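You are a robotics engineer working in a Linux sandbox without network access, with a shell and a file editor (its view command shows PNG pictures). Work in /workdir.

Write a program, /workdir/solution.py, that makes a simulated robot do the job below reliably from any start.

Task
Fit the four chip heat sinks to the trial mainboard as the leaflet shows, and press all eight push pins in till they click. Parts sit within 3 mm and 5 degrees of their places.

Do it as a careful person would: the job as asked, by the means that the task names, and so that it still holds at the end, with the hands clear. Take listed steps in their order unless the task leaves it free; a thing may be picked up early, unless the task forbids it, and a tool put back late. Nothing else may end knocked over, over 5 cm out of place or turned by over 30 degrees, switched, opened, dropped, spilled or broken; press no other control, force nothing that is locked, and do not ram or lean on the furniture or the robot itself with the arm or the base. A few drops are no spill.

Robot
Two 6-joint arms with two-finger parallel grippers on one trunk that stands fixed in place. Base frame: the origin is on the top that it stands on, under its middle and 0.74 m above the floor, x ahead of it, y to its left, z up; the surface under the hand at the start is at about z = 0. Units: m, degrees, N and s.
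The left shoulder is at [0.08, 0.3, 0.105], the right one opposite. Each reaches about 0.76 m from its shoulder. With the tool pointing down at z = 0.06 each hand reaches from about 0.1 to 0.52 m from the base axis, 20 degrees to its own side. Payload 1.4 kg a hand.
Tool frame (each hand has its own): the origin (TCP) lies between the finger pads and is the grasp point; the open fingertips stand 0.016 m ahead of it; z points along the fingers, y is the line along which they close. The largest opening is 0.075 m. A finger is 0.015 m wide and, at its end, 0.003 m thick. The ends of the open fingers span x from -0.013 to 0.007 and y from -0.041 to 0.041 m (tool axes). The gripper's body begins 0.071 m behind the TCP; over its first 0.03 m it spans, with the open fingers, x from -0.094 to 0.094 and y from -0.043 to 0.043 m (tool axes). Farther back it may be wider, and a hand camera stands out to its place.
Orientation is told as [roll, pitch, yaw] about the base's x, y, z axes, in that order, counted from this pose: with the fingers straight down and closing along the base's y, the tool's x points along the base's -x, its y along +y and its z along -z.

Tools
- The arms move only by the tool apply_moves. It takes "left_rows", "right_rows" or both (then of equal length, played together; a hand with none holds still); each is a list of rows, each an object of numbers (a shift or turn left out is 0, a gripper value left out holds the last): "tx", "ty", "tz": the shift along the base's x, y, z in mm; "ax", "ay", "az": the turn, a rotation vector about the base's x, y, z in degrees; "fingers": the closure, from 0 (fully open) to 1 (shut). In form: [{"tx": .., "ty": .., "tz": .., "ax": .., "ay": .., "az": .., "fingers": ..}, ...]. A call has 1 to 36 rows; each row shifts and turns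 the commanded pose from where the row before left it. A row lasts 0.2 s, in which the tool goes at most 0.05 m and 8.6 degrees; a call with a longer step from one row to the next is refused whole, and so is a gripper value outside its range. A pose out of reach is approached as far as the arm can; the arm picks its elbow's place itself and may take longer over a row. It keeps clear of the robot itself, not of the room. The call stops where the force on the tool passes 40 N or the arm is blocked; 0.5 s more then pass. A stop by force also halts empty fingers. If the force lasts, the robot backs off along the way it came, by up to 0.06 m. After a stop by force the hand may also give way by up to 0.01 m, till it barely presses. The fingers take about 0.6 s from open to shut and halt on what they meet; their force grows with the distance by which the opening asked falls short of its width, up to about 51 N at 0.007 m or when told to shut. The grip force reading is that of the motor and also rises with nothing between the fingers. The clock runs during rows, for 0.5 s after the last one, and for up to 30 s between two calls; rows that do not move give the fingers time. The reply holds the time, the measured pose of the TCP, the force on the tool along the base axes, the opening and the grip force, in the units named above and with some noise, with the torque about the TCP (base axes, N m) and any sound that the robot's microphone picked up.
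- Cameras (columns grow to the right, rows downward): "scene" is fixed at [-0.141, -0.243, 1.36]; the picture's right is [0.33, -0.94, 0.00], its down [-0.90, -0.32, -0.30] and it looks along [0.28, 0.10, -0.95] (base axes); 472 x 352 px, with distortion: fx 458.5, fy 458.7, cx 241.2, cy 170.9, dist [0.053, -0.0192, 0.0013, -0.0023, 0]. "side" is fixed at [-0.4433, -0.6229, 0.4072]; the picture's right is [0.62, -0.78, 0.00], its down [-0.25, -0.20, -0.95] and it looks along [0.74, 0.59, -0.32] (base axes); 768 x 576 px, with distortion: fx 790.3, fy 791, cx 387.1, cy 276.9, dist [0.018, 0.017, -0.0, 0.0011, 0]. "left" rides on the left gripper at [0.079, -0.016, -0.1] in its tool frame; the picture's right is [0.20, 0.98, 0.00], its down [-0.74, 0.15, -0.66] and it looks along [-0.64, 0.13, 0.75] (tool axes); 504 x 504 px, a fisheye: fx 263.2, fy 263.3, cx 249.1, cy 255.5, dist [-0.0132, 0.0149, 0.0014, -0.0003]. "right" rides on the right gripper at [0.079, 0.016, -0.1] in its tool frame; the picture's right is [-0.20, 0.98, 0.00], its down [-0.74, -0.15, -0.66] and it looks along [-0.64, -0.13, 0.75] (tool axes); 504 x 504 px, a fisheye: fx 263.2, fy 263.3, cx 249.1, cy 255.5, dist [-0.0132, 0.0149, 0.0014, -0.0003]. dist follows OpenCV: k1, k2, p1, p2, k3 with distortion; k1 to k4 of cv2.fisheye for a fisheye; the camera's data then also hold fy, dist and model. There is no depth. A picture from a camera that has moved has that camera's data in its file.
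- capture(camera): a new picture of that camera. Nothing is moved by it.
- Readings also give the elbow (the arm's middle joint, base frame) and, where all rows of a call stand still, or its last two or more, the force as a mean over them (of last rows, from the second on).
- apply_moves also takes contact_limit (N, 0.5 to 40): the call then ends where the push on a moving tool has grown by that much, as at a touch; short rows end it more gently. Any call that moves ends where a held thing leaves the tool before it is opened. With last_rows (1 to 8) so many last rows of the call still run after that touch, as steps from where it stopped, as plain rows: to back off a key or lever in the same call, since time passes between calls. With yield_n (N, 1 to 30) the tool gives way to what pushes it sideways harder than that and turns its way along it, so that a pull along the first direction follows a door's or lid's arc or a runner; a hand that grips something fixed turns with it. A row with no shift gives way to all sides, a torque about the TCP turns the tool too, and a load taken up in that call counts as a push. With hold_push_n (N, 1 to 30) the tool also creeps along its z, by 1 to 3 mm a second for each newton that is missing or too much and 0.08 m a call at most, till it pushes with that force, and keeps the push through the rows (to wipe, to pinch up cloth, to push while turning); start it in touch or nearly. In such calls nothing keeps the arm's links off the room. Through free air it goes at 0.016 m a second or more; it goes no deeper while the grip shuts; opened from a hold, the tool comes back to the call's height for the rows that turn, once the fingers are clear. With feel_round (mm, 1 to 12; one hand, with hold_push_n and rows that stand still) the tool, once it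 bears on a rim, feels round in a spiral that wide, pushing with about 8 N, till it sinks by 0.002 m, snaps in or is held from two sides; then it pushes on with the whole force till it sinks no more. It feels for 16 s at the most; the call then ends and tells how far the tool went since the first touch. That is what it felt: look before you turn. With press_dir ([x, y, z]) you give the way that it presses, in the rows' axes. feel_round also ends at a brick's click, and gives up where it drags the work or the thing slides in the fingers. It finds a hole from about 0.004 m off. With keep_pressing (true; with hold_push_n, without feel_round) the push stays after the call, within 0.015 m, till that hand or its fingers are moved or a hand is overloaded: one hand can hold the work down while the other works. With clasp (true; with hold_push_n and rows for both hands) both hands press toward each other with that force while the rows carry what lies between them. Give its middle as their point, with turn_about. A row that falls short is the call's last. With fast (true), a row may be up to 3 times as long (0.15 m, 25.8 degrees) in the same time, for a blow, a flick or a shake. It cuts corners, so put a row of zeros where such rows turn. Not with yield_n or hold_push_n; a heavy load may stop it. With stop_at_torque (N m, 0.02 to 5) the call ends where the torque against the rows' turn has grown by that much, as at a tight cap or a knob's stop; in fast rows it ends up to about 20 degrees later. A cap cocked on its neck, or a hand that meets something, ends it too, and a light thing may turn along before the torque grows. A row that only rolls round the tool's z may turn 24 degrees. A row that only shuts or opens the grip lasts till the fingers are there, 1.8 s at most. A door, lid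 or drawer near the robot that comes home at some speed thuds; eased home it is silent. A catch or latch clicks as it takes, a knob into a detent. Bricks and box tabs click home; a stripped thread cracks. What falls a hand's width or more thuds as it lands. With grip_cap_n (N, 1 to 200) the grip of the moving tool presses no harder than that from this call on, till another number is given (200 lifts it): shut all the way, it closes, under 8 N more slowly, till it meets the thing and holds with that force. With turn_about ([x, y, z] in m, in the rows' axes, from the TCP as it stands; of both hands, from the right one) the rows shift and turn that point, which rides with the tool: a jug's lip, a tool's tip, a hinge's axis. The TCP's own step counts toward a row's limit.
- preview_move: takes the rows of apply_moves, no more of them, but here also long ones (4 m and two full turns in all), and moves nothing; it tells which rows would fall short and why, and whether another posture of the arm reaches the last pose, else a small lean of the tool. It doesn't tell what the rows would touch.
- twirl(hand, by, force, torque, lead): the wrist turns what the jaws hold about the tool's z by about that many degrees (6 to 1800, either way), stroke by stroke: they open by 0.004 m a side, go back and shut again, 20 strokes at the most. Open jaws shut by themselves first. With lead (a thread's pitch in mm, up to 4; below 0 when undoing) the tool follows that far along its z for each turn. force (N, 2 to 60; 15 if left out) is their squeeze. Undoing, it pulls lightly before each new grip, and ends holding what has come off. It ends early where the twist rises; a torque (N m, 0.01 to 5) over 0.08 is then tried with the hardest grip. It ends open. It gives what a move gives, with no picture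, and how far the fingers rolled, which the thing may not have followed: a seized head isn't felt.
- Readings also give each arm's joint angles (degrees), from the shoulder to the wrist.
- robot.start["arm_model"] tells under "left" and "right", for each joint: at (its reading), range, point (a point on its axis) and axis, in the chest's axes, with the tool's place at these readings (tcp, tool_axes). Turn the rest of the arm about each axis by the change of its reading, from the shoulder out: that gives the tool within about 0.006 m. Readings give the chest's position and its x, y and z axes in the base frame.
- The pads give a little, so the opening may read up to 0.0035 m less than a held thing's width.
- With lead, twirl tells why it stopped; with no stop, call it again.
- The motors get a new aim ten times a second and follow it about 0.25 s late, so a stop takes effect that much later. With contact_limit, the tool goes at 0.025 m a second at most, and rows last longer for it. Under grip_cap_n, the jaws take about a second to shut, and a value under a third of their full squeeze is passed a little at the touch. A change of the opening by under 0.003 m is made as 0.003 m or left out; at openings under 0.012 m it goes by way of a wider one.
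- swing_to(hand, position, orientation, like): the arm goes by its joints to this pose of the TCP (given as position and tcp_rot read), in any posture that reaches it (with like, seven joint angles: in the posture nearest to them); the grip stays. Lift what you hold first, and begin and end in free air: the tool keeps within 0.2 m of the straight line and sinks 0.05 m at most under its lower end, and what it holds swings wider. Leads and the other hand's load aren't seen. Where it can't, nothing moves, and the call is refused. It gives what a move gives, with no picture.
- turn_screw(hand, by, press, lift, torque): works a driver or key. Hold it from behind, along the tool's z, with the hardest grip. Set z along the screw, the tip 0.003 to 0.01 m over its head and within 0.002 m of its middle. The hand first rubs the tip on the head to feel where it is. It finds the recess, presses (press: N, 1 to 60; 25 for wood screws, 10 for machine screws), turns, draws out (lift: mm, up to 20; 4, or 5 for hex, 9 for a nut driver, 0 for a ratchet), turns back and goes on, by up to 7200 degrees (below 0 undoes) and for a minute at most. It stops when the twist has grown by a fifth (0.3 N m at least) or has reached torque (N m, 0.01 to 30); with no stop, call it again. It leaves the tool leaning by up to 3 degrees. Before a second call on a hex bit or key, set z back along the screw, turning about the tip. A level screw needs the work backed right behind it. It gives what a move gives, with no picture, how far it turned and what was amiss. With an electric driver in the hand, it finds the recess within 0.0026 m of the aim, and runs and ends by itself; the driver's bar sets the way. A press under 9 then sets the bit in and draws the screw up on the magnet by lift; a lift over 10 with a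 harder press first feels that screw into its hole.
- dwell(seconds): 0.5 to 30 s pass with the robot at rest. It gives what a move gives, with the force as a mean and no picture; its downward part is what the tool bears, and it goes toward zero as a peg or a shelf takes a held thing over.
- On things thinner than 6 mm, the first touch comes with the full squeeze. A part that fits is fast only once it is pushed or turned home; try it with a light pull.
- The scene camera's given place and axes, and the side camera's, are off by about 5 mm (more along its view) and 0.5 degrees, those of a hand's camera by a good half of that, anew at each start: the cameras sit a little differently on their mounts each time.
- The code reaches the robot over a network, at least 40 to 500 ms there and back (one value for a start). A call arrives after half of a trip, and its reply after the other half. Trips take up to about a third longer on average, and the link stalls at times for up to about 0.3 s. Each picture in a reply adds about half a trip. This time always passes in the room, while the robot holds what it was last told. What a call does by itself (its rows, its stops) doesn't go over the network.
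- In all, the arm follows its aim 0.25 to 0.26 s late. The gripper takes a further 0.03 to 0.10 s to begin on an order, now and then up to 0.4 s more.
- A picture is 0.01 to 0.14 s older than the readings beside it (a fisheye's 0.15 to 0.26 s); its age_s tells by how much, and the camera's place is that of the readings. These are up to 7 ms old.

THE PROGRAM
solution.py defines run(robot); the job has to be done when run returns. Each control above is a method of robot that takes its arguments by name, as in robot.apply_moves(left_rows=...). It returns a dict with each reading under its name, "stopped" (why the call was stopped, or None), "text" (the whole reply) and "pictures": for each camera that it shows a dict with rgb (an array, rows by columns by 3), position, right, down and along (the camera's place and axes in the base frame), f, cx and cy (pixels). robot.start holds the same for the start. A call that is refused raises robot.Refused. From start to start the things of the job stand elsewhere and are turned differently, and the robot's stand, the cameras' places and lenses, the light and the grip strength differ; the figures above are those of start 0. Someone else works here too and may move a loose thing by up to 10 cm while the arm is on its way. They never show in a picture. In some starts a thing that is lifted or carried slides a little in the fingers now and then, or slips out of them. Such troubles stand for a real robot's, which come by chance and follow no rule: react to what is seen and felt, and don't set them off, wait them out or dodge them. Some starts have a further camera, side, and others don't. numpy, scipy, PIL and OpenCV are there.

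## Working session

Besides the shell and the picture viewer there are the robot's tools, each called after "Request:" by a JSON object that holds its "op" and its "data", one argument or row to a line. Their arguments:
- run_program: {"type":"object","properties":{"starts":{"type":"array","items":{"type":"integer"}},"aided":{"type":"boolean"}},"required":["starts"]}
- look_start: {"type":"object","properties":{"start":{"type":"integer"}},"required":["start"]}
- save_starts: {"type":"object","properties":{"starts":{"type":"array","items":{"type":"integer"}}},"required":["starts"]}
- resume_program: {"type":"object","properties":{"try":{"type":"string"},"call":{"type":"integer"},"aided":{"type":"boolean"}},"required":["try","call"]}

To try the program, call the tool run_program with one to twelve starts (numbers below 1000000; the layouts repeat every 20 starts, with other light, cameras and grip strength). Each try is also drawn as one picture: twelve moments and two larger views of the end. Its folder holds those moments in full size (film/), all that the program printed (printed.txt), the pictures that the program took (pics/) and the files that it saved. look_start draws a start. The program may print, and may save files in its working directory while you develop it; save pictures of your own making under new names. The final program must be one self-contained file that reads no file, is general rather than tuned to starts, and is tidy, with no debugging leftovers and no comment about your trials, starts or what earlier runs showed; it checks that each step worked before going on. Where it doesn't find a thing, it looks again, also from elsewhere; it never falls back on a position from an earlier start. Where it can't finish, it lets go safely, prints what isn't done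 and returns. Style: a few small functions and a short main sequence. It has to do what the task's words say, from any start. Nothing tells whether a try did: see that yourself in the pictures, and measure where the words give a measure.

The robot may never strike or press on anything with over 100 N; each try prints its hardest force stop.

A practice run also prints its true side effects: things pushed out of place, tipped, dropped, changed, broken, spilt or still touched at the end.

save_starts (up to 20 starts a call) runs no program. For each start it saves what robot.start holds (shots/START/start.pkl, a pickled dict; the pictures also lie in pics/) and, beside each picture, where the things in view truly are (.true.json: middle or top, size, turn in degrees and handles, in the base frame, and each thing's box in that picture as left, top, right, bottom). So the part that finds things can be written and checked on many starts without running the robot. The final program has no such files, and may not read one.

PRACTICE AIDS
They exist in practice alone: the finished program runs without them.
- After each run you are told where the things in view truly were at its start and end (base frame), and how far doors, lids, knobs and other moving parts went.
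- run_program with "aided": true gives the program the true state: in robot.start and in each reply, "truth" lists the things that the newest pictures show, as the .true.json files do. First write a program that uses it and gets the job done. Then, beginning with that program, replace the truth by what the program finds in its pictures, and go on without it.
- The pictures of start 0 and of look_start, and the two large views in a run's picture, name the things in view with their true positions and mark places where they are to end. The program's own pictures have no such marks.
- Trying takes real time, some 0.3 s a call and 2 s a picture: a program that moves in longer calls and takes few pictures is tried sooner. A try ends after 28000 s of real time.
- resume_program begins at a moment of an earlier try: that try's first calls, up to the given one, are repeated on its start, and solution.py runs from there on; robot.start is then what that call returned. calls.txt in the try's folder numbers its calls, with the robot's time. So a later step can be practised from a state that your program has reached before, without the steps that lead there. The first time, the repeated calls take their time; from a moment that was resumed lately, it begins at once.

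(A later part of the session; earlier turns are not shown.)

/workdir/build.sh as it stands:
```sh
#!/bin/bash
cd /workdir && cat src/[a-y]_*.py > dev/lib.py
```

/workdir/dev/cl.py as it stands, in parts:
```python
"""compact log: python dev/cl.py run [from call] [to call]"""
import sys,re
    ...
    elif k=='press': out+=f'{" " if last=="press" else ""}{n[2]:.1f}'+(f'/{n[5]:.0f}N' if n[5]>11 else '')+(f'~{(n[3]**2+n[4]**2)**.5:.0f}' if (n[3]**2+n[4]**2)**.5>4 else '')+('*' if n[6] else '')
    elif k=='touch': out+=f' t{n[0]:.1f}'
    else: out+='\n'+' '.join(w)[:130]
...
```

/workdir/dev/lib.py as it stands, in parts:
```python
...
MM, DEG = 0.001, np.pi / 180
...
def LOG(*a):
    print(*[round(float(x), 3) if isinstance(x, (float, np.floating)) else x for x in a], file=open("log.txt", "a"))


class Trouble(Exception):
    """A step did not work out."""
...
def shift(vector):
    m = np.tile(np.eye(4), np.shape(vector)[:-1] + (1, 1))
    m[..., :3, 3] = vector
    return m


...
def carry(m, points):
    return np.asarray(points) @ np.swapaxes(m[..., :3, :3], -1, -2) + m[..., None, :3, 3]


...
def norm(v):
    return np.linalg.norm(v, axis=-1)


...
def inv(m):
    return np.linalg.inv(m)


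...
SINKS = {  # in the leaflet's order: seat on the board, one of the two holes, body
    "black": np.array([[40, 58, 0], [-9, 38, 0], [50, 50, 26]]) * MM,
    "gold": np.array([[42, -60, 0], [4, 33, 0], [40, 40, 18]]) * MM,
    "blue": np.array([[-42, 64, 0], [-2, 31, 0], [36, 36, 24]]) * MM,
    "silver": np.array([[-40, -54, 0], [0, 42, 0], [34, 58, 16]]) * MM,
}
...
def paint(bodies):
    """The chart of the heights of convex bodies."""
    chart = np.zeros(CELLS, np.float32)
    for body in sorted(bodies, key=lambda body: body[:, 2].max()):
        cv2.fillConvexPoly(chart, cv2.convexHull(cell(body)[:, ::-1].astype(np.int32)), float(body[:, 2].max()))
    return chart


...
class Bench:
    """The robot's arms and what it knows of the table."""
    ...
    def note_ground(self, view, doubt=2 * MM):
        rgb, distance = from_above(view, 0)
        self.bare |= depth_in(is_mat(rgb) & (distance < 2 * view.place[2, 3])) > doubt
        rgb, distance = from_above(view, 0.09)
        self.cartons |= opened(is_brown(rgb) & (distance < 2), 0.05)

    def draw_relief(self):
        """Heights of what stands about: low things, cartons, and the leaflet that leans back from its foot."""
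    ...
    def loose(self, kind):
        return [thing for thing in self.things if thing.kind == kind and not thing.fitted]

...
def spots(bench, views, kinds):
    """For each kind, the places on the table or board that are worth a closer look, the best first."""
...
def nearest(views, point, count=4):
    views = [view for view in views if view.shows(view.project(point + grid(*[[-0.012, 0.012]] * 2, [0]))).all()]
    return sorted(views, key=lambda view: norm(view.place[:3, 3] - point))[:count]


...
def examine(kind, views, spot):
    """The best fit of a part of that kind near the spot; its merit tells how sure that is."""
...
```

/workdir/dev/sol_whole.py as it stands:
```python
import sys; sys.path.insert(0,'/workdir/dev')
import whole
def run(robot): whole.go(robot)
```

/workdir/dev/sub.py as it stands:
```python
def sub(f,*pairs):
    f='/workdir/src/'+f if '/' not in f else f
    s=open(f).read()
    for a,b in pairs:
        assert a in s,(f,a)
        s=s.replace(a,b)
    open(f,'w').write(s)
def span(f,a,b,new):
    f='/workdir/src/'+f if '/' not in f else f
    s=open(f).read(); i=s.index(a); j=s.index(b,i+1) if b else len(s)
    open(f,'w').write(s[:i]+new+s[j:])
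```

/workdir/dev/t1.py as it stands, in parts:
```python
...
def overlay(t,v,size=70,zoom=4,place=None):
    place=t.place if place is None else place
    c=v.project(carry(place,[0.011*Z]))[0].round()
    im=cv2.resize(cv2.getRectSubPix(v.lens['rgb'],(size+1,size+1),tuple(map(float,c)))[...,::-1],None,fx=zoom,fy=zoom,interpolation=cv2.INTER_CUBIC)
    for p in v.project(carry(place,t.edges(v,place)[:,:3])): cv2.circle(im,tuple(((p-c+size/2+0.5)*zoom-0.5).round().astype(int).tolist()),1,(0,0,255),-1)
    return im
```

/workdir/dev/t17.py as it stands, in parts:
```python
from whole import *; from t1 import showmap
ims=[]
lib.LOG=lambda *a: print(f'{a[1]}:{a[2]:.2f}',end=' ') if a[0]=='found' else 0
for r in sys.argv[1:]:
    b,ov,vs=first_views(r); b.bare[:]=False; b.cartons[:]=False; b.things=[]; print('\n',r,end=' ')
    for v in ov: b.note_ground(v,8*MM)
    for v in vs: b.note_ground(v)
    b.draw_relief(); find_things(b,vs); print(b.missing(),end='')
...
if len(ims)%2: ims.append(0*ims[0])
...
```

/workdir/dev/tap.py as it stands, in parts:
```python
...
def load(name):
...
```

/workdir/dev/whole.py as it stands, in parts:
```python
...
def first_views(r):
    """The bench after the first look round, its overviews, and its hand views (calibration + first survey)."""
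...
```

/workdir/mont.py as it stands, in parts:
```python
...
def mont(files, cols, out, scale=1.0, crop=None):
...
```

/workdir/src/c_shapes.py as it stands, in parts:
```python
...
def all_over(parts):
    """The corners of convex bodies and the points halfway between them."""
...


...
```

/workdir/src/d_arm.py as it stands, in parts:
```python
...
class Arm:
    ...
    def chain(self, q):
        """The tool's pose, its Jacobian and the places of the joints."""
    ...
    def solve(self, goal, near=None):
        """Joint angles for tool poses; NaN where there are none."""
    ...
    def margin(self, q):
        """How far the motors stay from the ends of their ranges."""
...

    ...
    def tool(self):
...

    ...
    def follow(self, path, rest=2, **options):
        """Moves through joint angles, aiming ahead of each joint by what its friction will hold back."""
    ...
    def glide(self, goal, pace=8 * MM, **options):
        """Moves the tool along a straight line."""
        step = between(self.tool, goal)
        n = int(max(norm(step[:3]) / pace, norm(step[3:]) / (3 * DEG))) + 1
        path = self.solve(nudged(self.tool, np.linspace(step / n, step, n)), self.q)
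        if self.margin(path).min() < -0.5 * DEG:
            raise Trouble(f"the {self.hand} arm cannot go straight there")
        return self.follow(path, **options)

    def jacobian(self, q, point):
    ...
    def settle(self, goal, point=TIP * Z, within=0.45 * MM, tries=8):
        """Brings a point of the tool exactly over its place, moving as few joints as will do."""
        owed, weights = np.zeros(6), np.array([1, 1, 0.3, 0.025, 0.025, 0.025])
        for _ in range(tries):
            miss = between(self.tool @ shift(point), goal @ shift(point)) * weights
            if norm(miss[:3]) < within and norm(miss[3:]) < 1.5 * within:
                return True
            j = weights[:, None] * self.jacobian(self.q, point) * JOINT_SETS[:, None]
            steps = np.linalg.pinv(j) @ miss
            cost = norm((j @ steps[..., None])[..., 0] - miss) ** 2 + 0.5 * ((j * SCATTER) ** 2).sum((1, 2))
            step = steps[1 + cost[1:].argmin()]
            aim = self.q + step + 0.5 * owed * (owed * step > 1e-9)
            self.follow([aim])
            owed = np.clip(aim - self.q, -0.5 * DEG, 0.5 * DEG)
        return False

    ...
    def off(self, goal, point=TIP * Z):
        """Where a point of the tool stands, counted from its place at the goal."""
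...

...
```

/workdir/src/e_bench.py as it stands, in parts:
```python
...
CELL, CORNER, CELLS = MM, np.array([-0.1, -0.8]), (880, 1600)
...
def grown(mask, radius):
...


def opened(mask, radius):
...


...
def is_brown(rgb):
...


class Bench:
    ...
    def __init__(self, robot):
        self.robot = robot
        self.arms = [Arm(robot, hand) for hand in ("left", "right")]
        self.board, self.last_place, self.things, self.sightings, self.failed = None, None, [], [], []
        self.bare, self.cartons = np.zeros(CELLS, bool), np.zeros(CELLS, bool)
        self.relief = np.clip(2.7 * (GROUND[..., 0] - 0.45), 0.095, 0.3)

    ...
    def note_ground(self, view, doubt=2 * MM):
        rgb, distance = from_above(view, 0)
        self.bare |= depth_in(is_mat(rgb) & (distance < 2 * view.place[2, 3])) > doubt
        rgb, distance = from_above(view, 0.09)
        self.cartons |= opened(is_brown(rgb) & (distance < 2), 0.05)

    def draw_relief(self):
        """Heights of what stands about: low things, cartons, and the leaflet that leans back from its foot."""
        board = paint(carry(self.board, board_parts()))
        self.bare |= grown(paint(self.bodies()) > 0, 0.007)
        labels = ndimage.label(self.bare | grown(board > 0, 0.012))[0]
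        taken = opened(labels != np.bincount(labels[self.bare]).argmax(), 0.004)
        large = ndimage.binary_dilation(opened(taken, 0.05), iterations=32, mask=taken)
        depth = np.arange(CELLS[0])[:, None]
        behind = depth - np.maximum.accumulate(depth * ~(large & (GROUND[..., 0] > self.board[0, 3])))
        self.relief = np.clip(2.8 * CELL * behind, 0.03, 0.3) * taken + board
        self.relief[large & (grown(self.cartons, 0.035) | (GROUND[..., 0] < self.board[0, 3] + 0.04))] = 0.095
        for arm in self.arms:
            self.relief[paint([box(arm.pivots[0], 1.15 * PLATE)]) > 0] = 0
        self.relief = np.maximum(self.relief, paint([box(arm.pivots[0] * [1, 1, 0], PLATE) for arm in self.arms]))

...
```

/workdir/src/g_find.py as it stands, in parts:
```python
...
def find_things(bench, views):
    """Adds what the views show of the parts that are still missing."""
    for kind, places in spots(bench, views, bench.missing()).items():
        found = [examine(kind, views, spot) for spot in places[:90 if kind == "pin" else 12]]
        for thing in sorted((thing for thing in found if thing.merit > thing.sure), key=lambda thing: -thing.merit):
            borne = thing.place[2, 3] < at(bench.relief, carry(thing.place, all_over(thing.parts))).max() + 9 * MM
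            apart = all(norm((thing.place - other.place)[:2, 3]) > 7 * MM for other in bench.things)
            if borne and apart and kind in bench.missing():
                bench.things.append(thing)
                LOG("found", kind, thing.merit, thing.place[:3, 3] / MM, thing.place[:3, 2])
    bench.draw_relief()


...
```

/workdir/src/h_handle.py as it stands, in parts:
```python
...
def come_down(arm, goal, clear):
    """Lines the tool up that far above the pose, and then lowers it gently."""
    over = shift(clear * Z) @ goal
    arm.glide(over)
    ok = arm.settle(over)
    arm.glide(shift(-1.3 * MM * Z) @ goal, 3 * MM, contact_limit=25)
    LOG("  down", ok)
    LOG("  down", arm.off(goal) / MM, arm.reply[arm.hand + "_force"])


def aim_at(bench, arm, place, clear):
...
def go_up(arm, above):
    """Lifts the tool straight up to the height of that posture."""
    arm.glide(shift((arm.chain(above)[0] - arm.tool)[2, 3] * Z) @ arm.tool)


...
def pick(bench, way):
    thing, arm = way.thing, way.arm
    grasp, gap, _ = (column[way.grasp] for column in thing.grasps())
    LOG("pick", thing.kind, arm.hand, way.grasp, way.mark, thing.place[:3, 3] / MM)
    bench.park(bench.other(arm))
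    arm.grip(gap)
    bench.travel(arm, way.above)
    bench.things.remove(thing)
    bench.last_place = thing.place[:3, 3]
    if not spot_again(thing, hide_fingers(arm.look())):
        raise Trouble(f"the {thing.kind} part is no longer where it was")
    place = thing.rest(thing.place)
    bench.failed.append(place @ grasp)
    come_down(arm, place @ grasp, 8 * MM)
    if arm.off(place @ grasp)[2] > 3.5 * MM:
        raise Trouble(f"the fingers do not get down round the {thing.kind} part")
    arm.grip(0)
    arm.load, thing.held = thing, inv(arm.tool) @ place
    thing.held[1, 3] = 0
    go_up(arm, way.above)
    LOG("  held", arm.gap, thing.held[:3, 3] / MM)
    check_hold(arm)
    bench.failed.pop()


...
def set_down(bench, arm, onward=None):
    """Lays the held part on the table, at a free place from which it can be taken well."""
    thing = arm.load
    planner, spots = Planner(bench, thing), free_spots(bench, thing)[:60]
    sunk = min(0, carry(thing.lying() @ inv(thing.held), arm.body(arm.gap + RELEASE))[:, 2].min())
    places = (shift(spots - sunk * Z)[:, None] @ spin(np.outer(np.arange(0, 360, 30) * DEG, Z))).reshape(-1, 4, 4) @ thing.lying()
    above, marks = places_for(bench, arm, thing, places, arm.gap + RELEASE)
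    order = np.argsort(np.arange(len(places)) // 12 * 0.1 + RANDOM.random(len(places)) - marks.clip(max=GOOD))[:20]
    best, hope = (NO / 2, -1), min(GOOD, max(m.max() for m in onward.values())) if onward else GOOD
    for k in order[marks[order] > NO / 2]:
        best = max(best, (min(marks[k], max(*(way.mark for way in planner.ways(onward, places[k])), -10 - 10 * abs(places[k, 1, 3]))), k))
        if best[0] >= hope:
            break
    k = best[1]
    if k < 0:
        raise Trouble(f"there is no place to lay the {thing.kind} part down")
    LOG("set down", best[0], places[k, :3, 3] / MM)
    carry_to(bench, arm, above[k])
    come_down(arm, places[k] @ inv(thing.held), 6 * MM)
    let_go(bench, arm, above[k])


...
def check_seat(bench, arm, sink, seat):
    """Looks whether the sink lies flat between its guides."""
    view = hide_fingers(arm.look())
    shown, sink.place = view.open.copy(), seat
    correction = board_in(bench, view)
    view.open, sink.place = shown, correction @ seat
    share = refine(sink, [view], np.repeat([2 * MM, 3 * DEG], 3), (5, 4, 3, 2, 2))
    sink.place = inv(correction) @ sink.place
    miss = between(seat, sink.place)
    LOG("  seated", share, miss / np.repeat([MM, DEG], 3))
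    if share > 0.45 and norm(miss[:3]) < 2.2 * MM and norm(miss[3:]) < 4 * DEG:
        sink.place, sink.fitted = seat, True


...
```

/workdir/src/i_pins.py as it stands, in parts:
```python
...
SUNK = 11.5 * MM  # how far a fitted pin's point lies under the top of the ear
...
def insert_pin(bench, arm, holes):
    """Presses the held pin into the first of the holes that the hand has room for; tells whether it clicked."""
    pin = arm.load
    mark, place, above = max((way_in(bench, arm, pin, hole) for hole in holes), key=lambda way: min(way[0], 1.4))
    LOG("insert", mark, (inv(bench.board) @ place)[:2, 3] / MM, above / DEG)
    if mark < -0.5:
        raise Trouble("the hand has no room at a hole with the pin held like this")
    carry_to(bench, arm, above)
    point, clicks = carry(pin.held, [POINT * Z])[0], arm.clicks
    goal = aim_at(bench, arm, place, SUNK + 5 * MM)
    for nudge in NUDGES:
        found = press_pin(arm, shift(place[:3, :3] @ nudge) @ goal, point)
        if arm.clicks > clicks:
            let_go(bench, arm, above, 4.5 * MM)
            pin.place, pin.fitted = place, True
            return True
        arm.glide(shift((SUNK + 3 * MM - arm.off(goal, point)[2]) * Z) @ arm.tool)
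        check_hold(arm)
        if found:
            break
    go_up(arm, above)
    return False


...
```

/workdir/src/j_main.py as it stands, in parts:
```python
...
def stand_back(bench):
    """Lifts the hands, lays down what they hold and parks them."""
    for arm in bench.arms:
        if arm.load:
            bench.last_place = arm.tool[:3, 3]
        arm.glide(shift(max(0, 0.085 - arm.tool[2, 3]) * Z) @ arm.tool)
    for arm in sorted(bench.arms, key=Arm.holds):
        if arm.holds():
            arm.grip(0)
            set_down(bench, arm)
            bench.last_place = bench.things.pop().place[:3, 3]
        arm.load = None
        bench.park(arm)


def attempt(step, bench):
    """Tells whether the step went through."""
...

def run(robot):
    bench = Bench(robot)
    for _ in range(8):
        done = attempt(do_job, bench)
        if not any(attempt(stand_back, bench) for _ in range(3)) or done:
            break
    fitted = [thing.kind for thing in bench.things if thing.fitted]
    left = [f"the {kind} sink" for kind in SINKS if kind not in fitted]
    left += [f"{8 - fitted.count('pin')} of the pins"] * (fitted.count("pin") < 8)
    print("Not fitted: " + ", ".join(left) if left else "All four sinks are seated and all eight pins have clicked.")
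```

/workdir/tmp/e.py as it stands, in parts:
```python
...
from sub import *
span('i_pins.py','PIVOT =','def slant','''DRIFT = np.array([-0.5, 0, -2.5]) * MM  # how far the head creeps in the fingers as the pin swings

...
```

View /workdir/o.png

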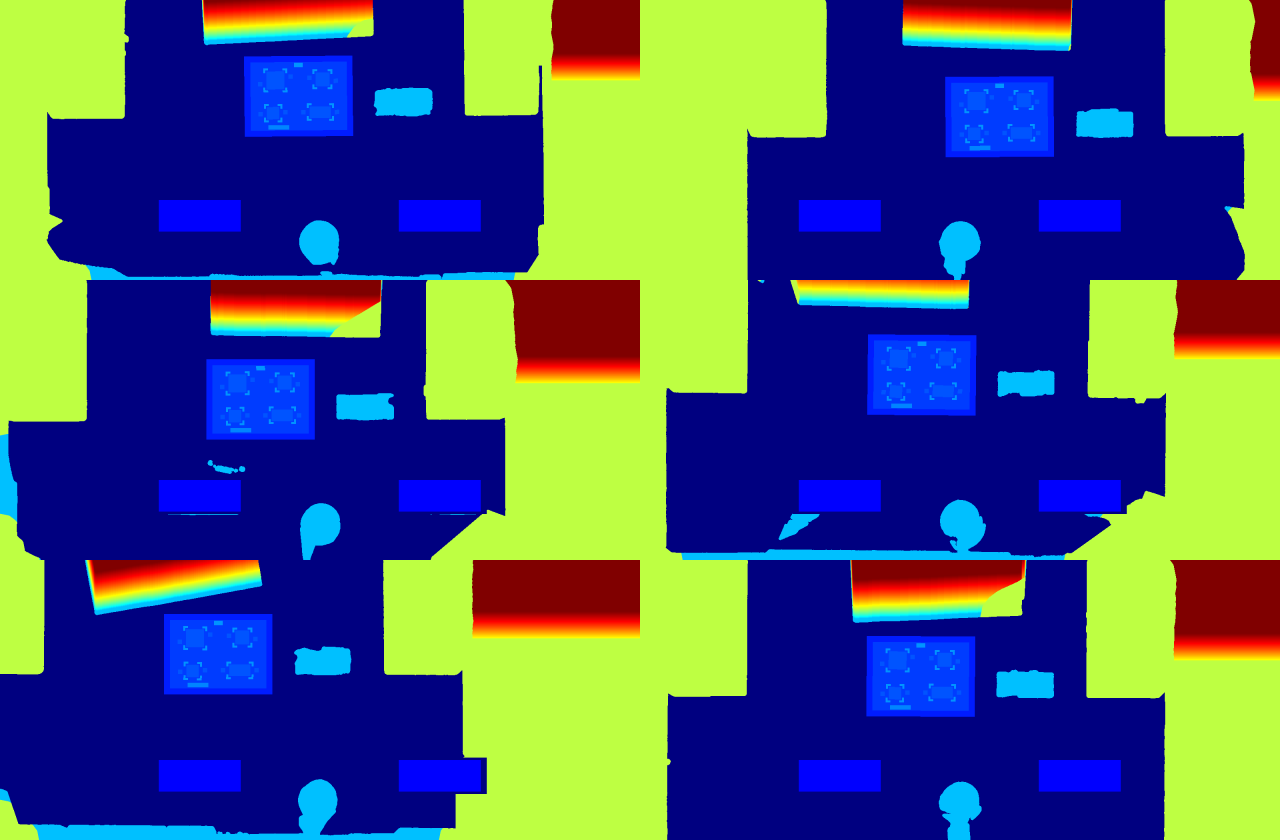

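```bash
cd /workdir && python - <<'E'
import sys; sys.path.insert(0,'dev')
from sub import *
sub('e_bench.py',('self.bare, self.cartons = np.zeros(CELLS, bool), np.zeros(CELLS, bool)','self.bare, self.brown = np.zeros(CELLS, bool), np.zeros(CELLS, int)'),
('self.cartons |= opened(is_brown(rgb) & (distance < 2), 0.05)','self.brown += np.where(is_brown(rgb), 1, -1) * (distance < 2)'),
('''        self.relief[large & (grown(self.cartons, 0.035) |''','''        cartons = grown(opened(self.brown > 0, 0.04), 0.045)
        self.relief[large & (cartons |'''))
sub('dev/t17.py',('b.cartons[:]=False','b.brown=np.zeros(CELLS,int)'))
E
./build.sh; cat > dev/t18.py <<'E'
from whole import *; from t1 import showmap,overlay; from mont import mont
ims=[]
for r,kind,p in (('042_start24','silver',(0.137,0.234,0)),('042_start25','pin',(0.462,0.172,0.008)),('042_start23','pin',(0.145,-0.315,0))):
    b,ov,vs=first_views(r); b.brown=np.zeros(CELLS,int); p=np.array(p)
    s=spots(b,vs,[kind])[kind]; d=norm((s-p)[:,:2]); k=np.argsort(d)[:3]; print(r,len(s),k,d[k]/MM)
    for i in k[:2]:
        t=examine(kind,vs,s[i]); print('  ',t.merit,t.place[:3,3]/MM if t.place is not None else '')
    t=examine(kind,vs,s[k[0]])
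    ims+=[overlay(t,v,size=100,zoom=3) for v in (nearest(vs,p)*4)[:4]]; print([round(norm(v.place[:3,3]-p),2) for v in nearest(vs,p)])
mont(ims,4,'/workdir/o.png')
E
cd dev; time python t18.py
```

```text
042_start24 84 [14 67 32] [14.04 71.25 81.54]
   0.5068031281269237 [135.97 233.29   0.52]
   0.07599902800715777 [216.49 219.21   9.79]
[np.float64(0.23), np.float64(0.27), np.float64(0.28), np.float64(0.28)]
042_start25 403 [  6  55 102] [ 4.   20.   20.88]
   0.8542237543079296 [462.93 168.1   12.06]
   0.111952338036231 [458.69 189.14  10.37]
[np.float64(0.17), np.float64(0.22), np.float64(0.23), np.float64(0.27)]
042_start23 361 [ 11  89 357] [ 9.49 11.05 60.22]
   0.887971759402143 [ 142.58 -304.47    4.99]
   0.11158436956364604 [ 142.3  -325.19    1.65]
[np.float64(0.23), np.float64(0.28), np.float64(0.3), np.float64(0.31)]
real	0m11.385s
user	0m13.847s
sys	0m0.510s
```

View /workdir/o.png

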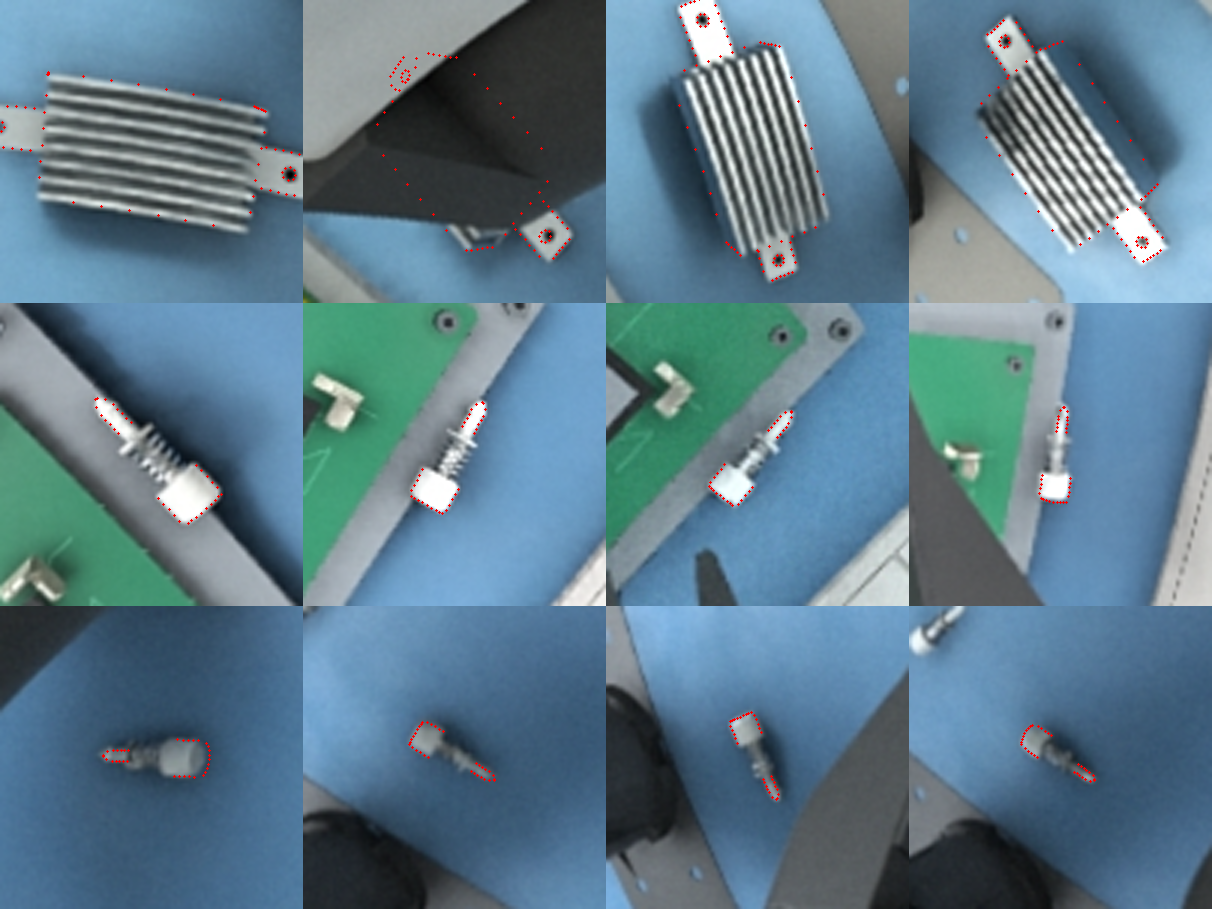

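```bash
cd /workdir && cat > dev/t18.py <<'E'
from whole import *
for r,kind,p in (('042_start25','pin',(0.462,0.172,0.008)),('042_start23','pin',(0.145,-0.315,0))):
    b,ov,vs=first_views(r); b.bare[:]=False; b.brown=np.zeros(CELLS,int); p=np.array(p); b.things=[]
    for v in ov: b.note_ground(v,8*MM)
    for v in vs: b.note_ground(v)
    b.draw_relief()
    s=spots(b,vs,[kind])[kind]; d=norm((s-p)[:,:2]); k=np.argsort(d)[:3]; print(r,len(s),k,d[k]/MM)
    for i in range(10):
        t=examine(kind,vs,s[k[0]]); print('  ',round(t.merit,2),t.place[:3,3]/MM,t.place[:3,2],at(b.relief, carry(t.place, all_over(t.parts))).max())
E
cd dev; time python t18.py
```

```text
042_start25 376 [ 6 49 93] [ 4.   20.   20.88]
   0.84 [462.93 168.11  12.06] [-0.02  1.   -0.08] 0.0071000000461936
   0.84 [462.92 168.12  12.07] [-0.02  1.   -0.08] 0.0071000000461936
   0.83 [462.93 168.11  12.06] [-0.02  1.   -0.08] 0.0071000000461936
   0.85 [462.93 168.1   12.06] [-0.02  1.   -0.08] 0.0071000000461936
   0.84 [462.93 168.12  12.06] [-0.02  1.   -0.08] 0.0071000000461936
   0.85 [462.91 168.11  12.09] [-0.02  1.   -0.08] 0.0071000000461936
   0.83 [462.92 168.12  12.07] [-0.02  1.   -0.08] 0.0071000000461936
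   0.84 [462.92 168.12  12.09] [-0.02  1.   -0.08] 0.0071000000461936
   0.84 [462.93 168.12  12.06] [-0.02  1.   -0.08] 0.0071000000461936
   0.84 [462.92 168.12  12.07] [-0.02  1.   -0.08] 0.0071000000461936
042_start23 320 [ 11  79 317] [ 9.49 11.05 60.22]
   0.89 [ 142.59 -304.47    4.99] [-0.   -1.   -0.06] 0.03
   0.89 [ 142.6  -304.46    5.02] [-0.   -1.   -0.06] 0.03
   0.89 [ 142.59 -304.47    4.99] [-0.   -1.   -0.06] 0.03
   0.88 [ 142.59 -304.45    5.01] [-0.   -1.   -0.06] 0.03
   0.89 [ 142.58 -304.46    4.99] [-0.   -1.   -0.06] 0.03
   0.9 [ 142.58 -304.45    4.98] [-0.   -1.   -0.06] 0.03
   0.9 [ 142.59 -304.47    5.  ] [-0.   -1.   -0.06] 0.03
   0.9 [ 142.59 -304.46    5.  ] [-0.   -1.   -0.06] 0.03
   0.9 [ 142.6  -304.45    5.02] [-0.   -1.   -0.06] 0.03
   0.88 [ 142.59 -304.47    5.01] [-0.   -1.   -0.06] 0.03
real	0m17.690s
user	0m22.573s
sys	0m1.351s
```

```bash
cd /workdir && python - <<'E'
import sys; sys.path.insert(0,'dev')
from sub import *
sub('g_find.py',('places[:90 if kind == "pin" else 12]','places[:90 if kind == "pin" else 25]'))
E
./build.sh; cat > dev/t18.py <<'E'
from whole import *; from t1 import showmap,overlay; from mont import mont
lib.LOG=lambda *a:0; ims=[]
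for r in sys.argv[1:]:
    b,ov,vs=first_views(r); b.bare[:]=False; b.brown=np.zeros(CELLS,int); b.things=[]
    for v in ov: b.note_ground(v,8*MM)
    for v in vs: b.note_ground(v)
    b.draw_relief(); s=spots(b,vs,['pin'])['pin']; find_things(b,vs)
    d=json.load(open(glob.glob(f'/workdir/shots/{int(r.split("start")[1])%20}/pics/*scene.true.json')[0])); d=d['things'] if isinstance(d,dict) else d
    for t in d:
        p=np.array(t['centre'])
        if 'push pin' in t['name'] and min(norm(carry(x.place,[0.0115*Z])[0]-p) for x in b.loose('pin'))>0.012:
            dd=norm((s-p)[:,:2]); k=np.argsort(dd)[:3]; print(r,p,k,dd[k]/MM)
            for i in k[:2]:
                x=examine('pin',vs,s[i]); print('  ',x.merit,x.place[:3,3]/MM,x.place[:3,2])
            x=examine('pin',vs,s[k[0]]); ims+=[overlay(x,v,size=100,zoom=3) for v in (nearest(vs,p)*4)[:4]]
if ims: mont(ims,4,'/workdir/o.png')
E
cd dev; time python t18.py 042_start23 042_start25
```

```text
real	0m55.010s
user	1m1.396s
sys	0m1.412s
```

```bash
cd /workdir && python - <<'E'
import sys; sys.path.insert(0,'dev')
from sub import *
sub('d_arm.py',
('''        if self.margin(path).min() < -0.5 * DEG:
            raise Trouble(f"the {self.hand} arm cannot go straight there")
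        return self.follow(path, **options)
''','''        if self.margin(path).min() < -0.5 * DEG or not (self.follow(path, **options) or options):
            raise Trouble(f"the {self.hand} arm cannot go straight there")

    def rise(self, height):
        """Lifts the tool straight up to a height, or as far as the joints allow."""
        lift = height - self.tool[2, 3]
        path = self.solve(shift(np.outer(np.linspace(0, lift, int(abs(lift) / (8 * MM)) + 2)[1:], Z)) @ self.tool, self.q)
        path = path[np.cumprod(self.margin(path) > -0.5 * DEG) > 0]
        if lift > 0 and len(path):
            self.follow(path)
'''),
('''            self.follow([aim])
''','''            if not self.follow([aim]):
                raise Trouble(f"the {self.hand} arm was stopped while lining up")
'''))
sub('h_handle.py',
('''    arm.glide(shift((arm.chain(above)[0] - arm.tool)[2, 3] * Z) @ arm.tool)
''','''    arm.rise(arm.chain(above)[0][2, 3])
'''),
('''    come_down(arm, places[k] @ inv(thing.held), 6 * MM)
''','''    if come_down(arm, places[k] @ inv(thing.held), 6 * MM) > 6 * MM:
        bench.relief[grown(paint(carry(places[k], thing.parts)) > 0, 0.01)] = 0.03
        raise Trouble(f"something is in the way of the {thing.kind} part")
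'''),
('''and then lowers it gently."""''','''and lowers it gently; tells how far it stays above."""'''),
('''    LOG("  down", arm.off(goal) / MM, arm.reply[arm.hand + "_force"])
''','''    LOG("  down", arm.off(goal) / MM, arm.reply[arm.hand + "_force"])
    return arm.off(goal)[2]
'''),
('''    come_down(arm, place @ grasp, 8 * MM)
    if arm.off(place @ grasp)[2] > 3.5 * MM:
''','''    if come_down(arm, place @ grasp, 8 * MM) > 3.5 * MM:
'''),
('norm(miss[:3]) < 2.2 * MM and norm(miss[3:]) < 4 * DEG','norm(miss[:3]) < 2.7 * MM and norm(miss[3:]) < 5.5 * DEG'))
sub('i_pins.py',('arm.glide(shift((SUNK + 3 * MM - arm.off(goal, point)[2]) * Z) @ arm.tool)','arm.rise(goal[2, 3] + SUNK + 3 * MM)'))
sub('j_main.py',('arm.glide(shift(max(0, 0.085 - arm.tool[2, 3]) * Z) @ arm.tool)','arm.rise(0.085)'),
('''    bench = Bench(robot)
    for _ in range(8):
        done = attempt(do_job, bench)
        if not any(attempt(stand_back, bench) for _ in range(3)) or done:
            break
    fitted = [thing.kind for thing in bench.things if thing.fitted]
    left = [f"the {kind} sink" for kind in SINKS if kind not in fitted]
    left += [f"{8 - fitted.count('pin')} of the pins"] * (fitted.count("pin") < 8)
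    print("Not fitted: " + ", ".join(left) if left else "All four sinks are seated and all eight pins have clicked.")
''','''    bench, states = Bench(robot), []
    while still_to_fit(bench) and states.count(still_to_fit(bench)) < 5:
        attempt(do_job, bench)
        states.append(still_to_fit(bench))
        if not any(attempt(stand_back, bench) for _ in range(3)):
            break
    print(f"Not fitted: {still_to_fit(bench)}" if still_to_fit(bench) else "All four sinks are seated and all eight pins have clicked.")
'''),
('''def run(robot)''','''def still_to_fit(bench):
    fitted = [thing.kind for thing in bench.things if thing.fitted]
    left = [f"the {kind} sink" for kind in SINKS if kind not in fitted]
    return ", ".join(left + [f"{8 - fitted.count('pin')} of the pins"] * (fitted.count("pin") < 8))


def run(robot)'''))
sub('dev/cl.py',("    elif k=='touch'","    elif k=='barred': out+='b'\n    elif k=='rms': out+=f' rms{n[0]:.2f}/{n[1]:.0f}'\n    elif k=='touch'"))
E
./build.sh; cp dev/sol_whole.py solution.py
```

```text
(no output)
```

Request:
{"op": "run_program", "data": {
  "starts": [43,44,45,46],
  "aided": true
}}

```text
start 43: the program ran to its end; ended at 367 s after 165 calls; force stops 1, the hardest at 40 N; side effects: none; picture: runs/047_start43/film.png
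truly, at the start (base frame, m): chip heat sink middle [0.152, -0.056, 0.013], turned 92.0 degrees; chip heat sink middle [0.329, 0.072, 0.009], turned 19.0 degrees; chip heat sink middle [0.31, 0.209, 0.012], turned -163.0 degrees; chip heat sink middle [0.172, 0.107, 0.008], turned 49.0 degrees; push pin middle [0.145, -0.315, 0.004], turned -17.0 degrees; push pin middle [0.341, -0.267, 0.004], turned 100.0 degrees; push pin middle [0.439, -0.276, 0.004], turned 4.0 degrees; push pin middle [0.343, -0.11, 0.015], turned -36.0 degrees; push pin middle [0.359, -0.325, 0.004], turned -175.0 degrees; push pin middle [0.132, -0.198, 0.004], turned -152.0 degrees; push pin middle [0.165, -0.409, 0.004], turned -67.0 degrees; push pin middle [0.16, -0.242, 0.004], turned -105.0 degrees; carton middle [0.43, 0.425, 0.045], turned 0.0 degrees; trial mainboard leaflet middle [0.576, -0.072, 0.133], turned -92.0 degrees; carton middle [0.43, -0.605, 0.045], turned 0.0 degrees; carton middle [0.43, 0.655, 0.045], turned 0.0 degrees
truly, at the end (base frame, m): chip heat sink middle [0.152, -0.056, 0.013], turned 92.0 degrees; chip heat sink middle [0.329, 0.072, 0.009], turned 19.0 degrees; chip heat sink middle [0.31, 0.209, 0.012], turned -163.0 degrees; chip heat sink middle [0.172, 0.107, 0.008], turned 49.0 degrees; push pin middle [0.145, -0.315, 0.004], turned -17.0 degrees; push pin middle [0.341, -0.267, 0.004], turned 100.0 degrees; push pin middle [0.439, -0.276, 0.004], turned 4.0 degrees; push pin middle [0.343, -0.11, 0.015], turned -36.0 degrees; push pin middle [0.359, -0.325, 0.004], turned -175.0 degrees; push pin middle [0.132, -0.198, 0.004], turned -152.0 degrees; push pin middle [0.165, -0.409, 0.004], turned -67.0 degrees; push pin middle [0.16, -0.242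, 0.004], turned -105.0 degrees; carton middle [0.43, -0.605, 0.045], turned 0.0 degrees; carton middle [0.43, 0.655, 0.045], turned 0.0 degrees; carton middle [0.43, 0.425, 0.045], turned 0.0 degrees; fin pack middle [0.235, 0.875, 0.01], turned -90.0 degrees
5 troubles; Not fitted: the black sink, the gold sink, the blue sink, the silver sink, 8 of the pins

start 44: the program ran to its end; ended at 1538 s after 811 calls; force stops 0; side effects: none; picture: runs/047_start44/film.png
truly, at the start (base frame, m): chip heat sink middle [0.288, 0.386, 0.013], turned 11.0 degrees; chip heat sink middle [0.459, 0.434, 0.009], turned 40.0 degrees; chip heat sink middle [0.121, 0.43, 0.012], turned 137.0 degrees; chip heat sink middle [0.145, 0.236, 0.008], turned -101.0 degrees; push pin middle [0.299, -0.193, 0.005], turned -110.0 degrees; push pin middle [0.359, -0.085, 0.004], turned -16.0 degrees; push pin middle [0.118, -0.095, 0.004], turned -105.0 degrees; push pin middle [0.292, 0.012, 0.01], turned -97.0 degrees; push pin middle [0.432, 0.038, 0.004], turned -136.0 degrees; push pin middle [0.129, 0.103, 0.004], turned -31.0 degrees; push pin middle [0.099, 0.019, 0.004], turned -144.0 degrees; push pin middle [0.145, 0.033, 0.004], turned 53.0 degrees; carton middle [0.43, -0.355, 0.045], turned 0.0 degrees; trial mainboard leaflet middle [0.563, 0.06, 0.133], turned -91.0 degrees; carton middle [0.43, 0.675, 0.045], turned 0.0 degrees; carton middle [0.557, -0.45, 0.51], turned -90.0 degrees
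truly, at the end (base frame, m): chip heat sink middle [0.35, 0.208, 0.026], turned -90.0 degrees; chip heat sink middle [0.352, 0.09, 0.022], turned -90.0 degrees; chip heat sink middle [0.268, 0.214, 0.025], turned 90.0 degrees; chip heat sink middle [0.27, 0.096, 0.021], turned -90.0 degrees; push pin middle [0.27, 0.138, 0.021], turned 96.0 degrees; push pin middle [0.27, 0.183, 0.021], turned -74.0 degrees; push pin middle [0.348, 0.057, 0.021], turned -105.0 degrees; push pin middle [0.356, 0.123, 0.021], turned 166.0 degrees; push pin middle [0.27, 0.054, 0.021], turned 135.0 degrees; push pin middle [0.266, 0.245, 0.021], turned -16.0 degrees; push pin middle [0.359, 0.17, 0.021], turned 170.0 degrees; push pin middle [0.341, 0.246, 0.021], turned -174.0 degrees; carton middle [0.43, 0.675, 0.045], turned 0.0 degrees; carton middle [0.43, -0.355, 0.045], turned 0.0 degrees
0 troubles; All four sinks are seated and all eight pins have clicked.

start 45: the program ran to its end; ended at 1401 s after 780 calls; force stops 0; side effects: none; picture: runs/047_start45/film.png
truly, at the start (base frame, m): chip heat sink middle [0.463, 0.314, 0.013], turned -93.0 degrees; chip heat sink middle [0.143, 0.298, 0.009], turned -86.0 degrees; chip heat sink middle [0.171, 0.19, 0.012], turned 5.0 degrees; chip heat sink middle [0.336, 0.291, 0.008], turned 175.0 degrees; push pin middle [0.192, 0.072, 0.004], turned -168.0 degrees; push pin middle [0.257, -0.114, 0.004], turned -158.0 degrees; push pin middle [0.491, -0.099, 0.004], turned -17.0 degrees; push pin middle [0.431, -0.159, 0.004], turned -86.0 degrees; push pin middle [0.46, 0.185, 0.011], turned 92.0 degrees; push pin middle [0.269, -0.178, 0.004], turned -64.0 degrees; push pin middle [0.138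, -0.109, 0.004], turned 6.0 degrees; push pin middle [0.482, 0.012, 0.004], turned 98.0 degrees; carton middle [0.48, -0.405, 0.045], turned 0.0 degrees; trial mainboard leaflet middle [0.625, 0.194, 0.133], turned -91.0 degrees; carton middle [0.48, 0.625, 0.045], turned 0.0 degrees
truly, at the end (base frame, m): chip heat sink middle [0.4, 0.158, 0.026], turned 90.0 degrees; chip heat sink middle [0.402, 0.04, 0.022], turned 90.0 degrees; chip heat sink middle [0.318, 0.164, 0.025], turned 90.0 degrees; chip heat sink middle [0.32, 0.046, 0.021], turned 90.0 degrees; push pin middle [0.32, 0.133, 0.021], turned 166.0 degrees; push pin middle [0.32, 0.004, 0.021], turned 172.0 degrees; push pin middle [0.32, 0.088, 0.021], turned 59.0 degrees; push pin middle [0.316, 0.195, 0.021], turned 157.0 degrees; push pin middle [0.398, 0.007, 0.021], turned -105.0 degrees; push pin middle [0.409, 0.12, 0.021], turned 172.0 degrees; push pin middle [0.406, 0.073, 0.021], turned -172.0 degrees; carton middle [0.48, 0.625, 0.045], turned 0.0 degrees; carton middle [0.48, -0.405, 0.045], turned 0.0 degrees
1 troubles; All four sinks are seated and all eight pins have clicked.

start 46: the program ran to its end; ended at 478 s after 210 calls; force stops 0; side effects: none; picture: runs/047_start46/film.png
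truly, at the start (base frame, m): chip heat sink middle [0.123, 0.435, 0.013], turned 131.0 degrees; chip heat sink middle [0.353, 0.571, 0.009], turned -85.0 degrees; chip heat sink middle [0.277, 0.459, 0.012], turned 117.0 degrees; chip heat sink middle [0.185, 0.226, 0.008], turned -111.0 degrees; push pin middle [0.117, -0.025, 0.004], turned 28.0 degrees; push pin middle [0.179, 0.001, 0.004], turned 158.0 degrees; push pin middle [0.563, 0.073, 0.004], turned -10.0 degrees; push pin middle [0.244, 0.176, 0.004], turned -23.0 degrees; push pin middle [0.439, -0.09, 0.004], turned 158.0 degrees; push pin middle [0.357, 0.075, 0.005], turned 41.0 degrees; push pin middle [0.252, 0.04, 0.004], turned 26.0 degrees; push pin middle [0.381, 0.013, 0.004], turned 80.0 degrees; carton middle [0.48, -0.255, 0.045], turned 0.0 degrees; trial mainboard leaflet middle [0.587, 0.364, 0.133], turned -80.0 degrees; carton middle [0.607, -0.35, 0.51], turned -90.0 degrees
truly, at the end (base frame, m): chip heat sink middle [0.123, 0.435, 0.013], turned 131.0 degrees; chip heat sink middle [0.353, 0.571, 0.009], turned -85.0 degrees; chip heat sink middle [0.277, 0.459, 0.012], turned 117.0 degrees; chip heat sink middle [0.185, 0.226, 0.008], turned -111.0 degrees; push pin middle [0.117, -0.025, 0.004], turned 28.0 degrees; push pin middle [0.179, 0.001, 0.004], turned 158.0 degrees; push pin middle [0.563, 0.073, 0.004], turned -10.0 degrees; push pin middle [0.244, 0.176, 0.004], turned -23.0 degrees; push pin middle [0.439, -0.09, 0.004], turned 158.0 degrees; push pin middle [0.357, 0.075, 0.005], turned 41.0 degrees; push pin middle [0.252, 0.04, 0.004], turned 26.0 degrees; carton middle [0.48, 0.775, 0.045], turned 0.0 degrees
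5 troubles; Not fitted: the black sink, the gold sink, the blue sink, the silver sink, 8 of the pins
```

```bash
cd /workdir; cat > dev/cl.sh <<'E'
#!/bin/bash
# compact logs: cl.sh RUNNUMBER starts...
r=$1; shift
for s in "$@"; do echo "=== $s"; python /workdir/dev/cl.py ${r}_start$s | cut -c1-${W:-230} | awk '!/^\[(stand_back|clear_board|fit_pin)[^]]*\]$/ && NF' | uniq | head -${N:-45}; done
E
chmod +x dev/cl.sh; dev/cl.sh 047 43 46 45;  grep "stopped in" runs/047_start43/tap.txt | cut -c1-300
```

```text
=== 43
TROUBLE the left camera does not see the board well
TROUBLE the left arm was stopped on its way
TROUBLE the left camera does not see the board well
=== 46
 rms0.56/10 rms0.57/20 Fpin:0.94 Fpin:0.91 Fpin:0.90 Fpin:0.88 Fpin:0.83 Fpin:0.81 Fpin:0.78 Fpin:0.59 Fblack:0.55 Fgold:0.73 Fblue:0.41 Fsilver:0.54
 pick black l #193 m3.4 @123,441,-1 s0.82/0.71 d-0.1,-1.1,6.9
TROUBLE the fingers do not get down round the black part
search ['black'] [ 0.12 0.44 -0. ] Fblack:0.69
 pick black l #79 m3.4 @124,440,2 s0.82/0.72 d-0.3,-2.5,8.0
TROUBLE the fingers do not get down round the black part
search ['black'] [0.12 0.44 0. ] Fblack:0.74
 pick black l #97 m3.1 @124,441,1 s0.90/0.61 d-2.4,-2.8,6.3
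TROUBLE the fingers do not get down round the black part
search ['black'] [0.12 0.44 0. ] Fblack:0.70
[clear_board 172]b
 pick black l #177 m2.4 @124,441,-1 s0.81/0.97 d-3.1,-2.1,7.8
TROUBLE the fingers do not get down round the black part
search ['black'] [ 0.12 0.44 -0. ] Fblack:0.64
[clear_board 193]b
 pick black l #79 m2.2 @124,440,-1 s0.81/0.84 d-0.6,-3.9,15.6
TROUBLE the fingers do not get down round the black part
=== 45
 rms0.54/10 rms0.64/20 Fpin:0.92 Fpin:0.92 Fpin:0.90 Fpin:0.88 Fpin:0.83 Fpin:0.82 Fpin:0.81 Fpin:0.78 Fblack:0.73 Fgold:0.71 Fblue:0.64 Fsilver:0.40
 pick pin l #359 m2.7 @465,175,13 s0.94/0.78 h8:-2.7,12.1 SET m3.6 @135,-0
 pick black l #91 m3.4 @470,315,0 s0.94/0.66 h49:1.6,20.2 seat m3.5 ih0.73(0.0,-0.8,1°) |L-0.1 ok0.76(-0.1,0.1,-0.1,1°)bbbbbbbbbbbbbbbbbbbbbbbbbbbbbbbbbbbbbbbbbbbbbbbb
 pick gold l #7 m2.2 @149,301,2 s0.90/0.70 d-0.7,-3.0,1.1 h39:-5.1,21.9 SET m2.9 @100,70
 pick gold l #139 m2.9 @100,70,0 s0.88/0.71 h39:0.1,20.4 seat m3.3 ih0.85(-0.2,-0.6,0°) |L-0.6 ok0.81(0.1,0.1,0.4,1°)
 pick blue l #145 m2.7 @176,192,-0 s0.00/0.00 moved-0,-3
TROUBLE the blue part is no longer where it was
search ['blue'] [ 0.18 0.19 -0. ] Fblue:0.59
 pick blue l #145 m2.7 @208,288,1 s0.91/0.55 h35:2.5,21.4 seat m3.3 ih0.91(-0.2,-1.0,-0°) |L0.1 ok0.73(0.3,0.0,0.7,1°)
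 pick silver l #193 m3.5 @342,293,1 s0.88/0.54 h33:0.3,20.5 seat m3.7 ih0.73(0.3,-1.5,2°) |L4.8 ih0.72(0.3,-0.4,1°) |L-0.1 ok0.72(-0.1,-0.1,0.9,1°)
 pick pin l #355 m2.7 @129,-107,6 s1.00/0.80 d-2.2,-0.7,0.6 h8:0.5,11.9 sw85 ih1.00 P30°(1.0,10.8)
  ins m2.6 @49,20 e101 |5.8 4.1 -1.1/12N*
 pick pin l #355 m1.8 @207,76,9 s0.81/0.84 d0.0,0.5,-1.7 h8:-2.6,9.5 sw85 ih1.00 P23°(0.6,10.1)
  ins m2.6 @31,96 e88 |9.6 9.2/12N |9.9 9.3/12N |9.7 8.9/13N |9.5 9.3/13N |9.7 9.3/13N |9.6 9.0/12N |6.4 4.0 2.3/12N -1.8/16N*
 pick pin r #355 m2.7 @258,-101,4 s1.00/0.85 h8:-1.8,11.3 sw85 ih1.00 P27°(-0.4,10.5)
  ins m2.6 @-40,33 e47 |5.8 2.9~4 1.8/13N -3.0/16N*
 pick pin r #355 m1.8 @267,-167,5 s1.00/0.87 h8:-1.6,11.6 sw85 ih1.00 P27°(-1.5,9.6)
  ins m3.3 @38,-93 e78 |5.6 2.9 1.4/13N -3.1/16N*
 pick pin l #355 m1.8 @135,0,5 s0.97/0.42 h8:-1.6,11.3 sw85 ih1.00 P28°(-0.1,10.7)
  ins m2.6 @-44,95 e128 |8.4 5.1 0.2/13N*
 pick pin r #313 m2.7 @487,2,6 s1.00/0.86 h8:-4.2,12.5 sw70 ih1.00 P24°(-3.4,11.2)
  ins m2.6 @46,-27 e47 |9.8 8.3 |10.0~6 |8.5~5 3.4 1.6/11N -3.4/16N*
 pick pin r #103 m3.6 @424,-156,6 s1.00/0.92 h9:-3.5,10.5 SET m3.3 @170,35
 pick pin l #355 m3.3 @169,34,6 s0.88/0.63 h8:-1.4,11.8 sw85 ih1.00 P29°(-0.4,11.5)
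  ins m3.6 @-40,-12 e105 |8.1 4.6 3.5/14N -0.9/17N*
 pick pin r #145 m3.6 @484,-96,6 s0.88/0.80 d2.1,2.0,0.9 h8:-0.1,11.6 SET m3.3 @135,35
 pick pin l #355 m3.3 @135,35,6 s1.00/0.35 h9:-3.0,10.3 sw85 ih1.00 P28°(-2.5,9.6)
  ins m3.3 @-40,-96 e79 |5.6 4.1 -0.1/12N*
50 apply_moves {'left_rows': 21} stopped in row 21 (left hand): the force on the tool passed its limit at 40 N (the readings are from after the stop); the commanded pose is now the measured one [0.3057, 0.6386, 0.1174] [0.9, 0.2, -0.3] 0.0147 0.0 ['stops so far: 1, the hardest at 40 N', 'stopped in 
```

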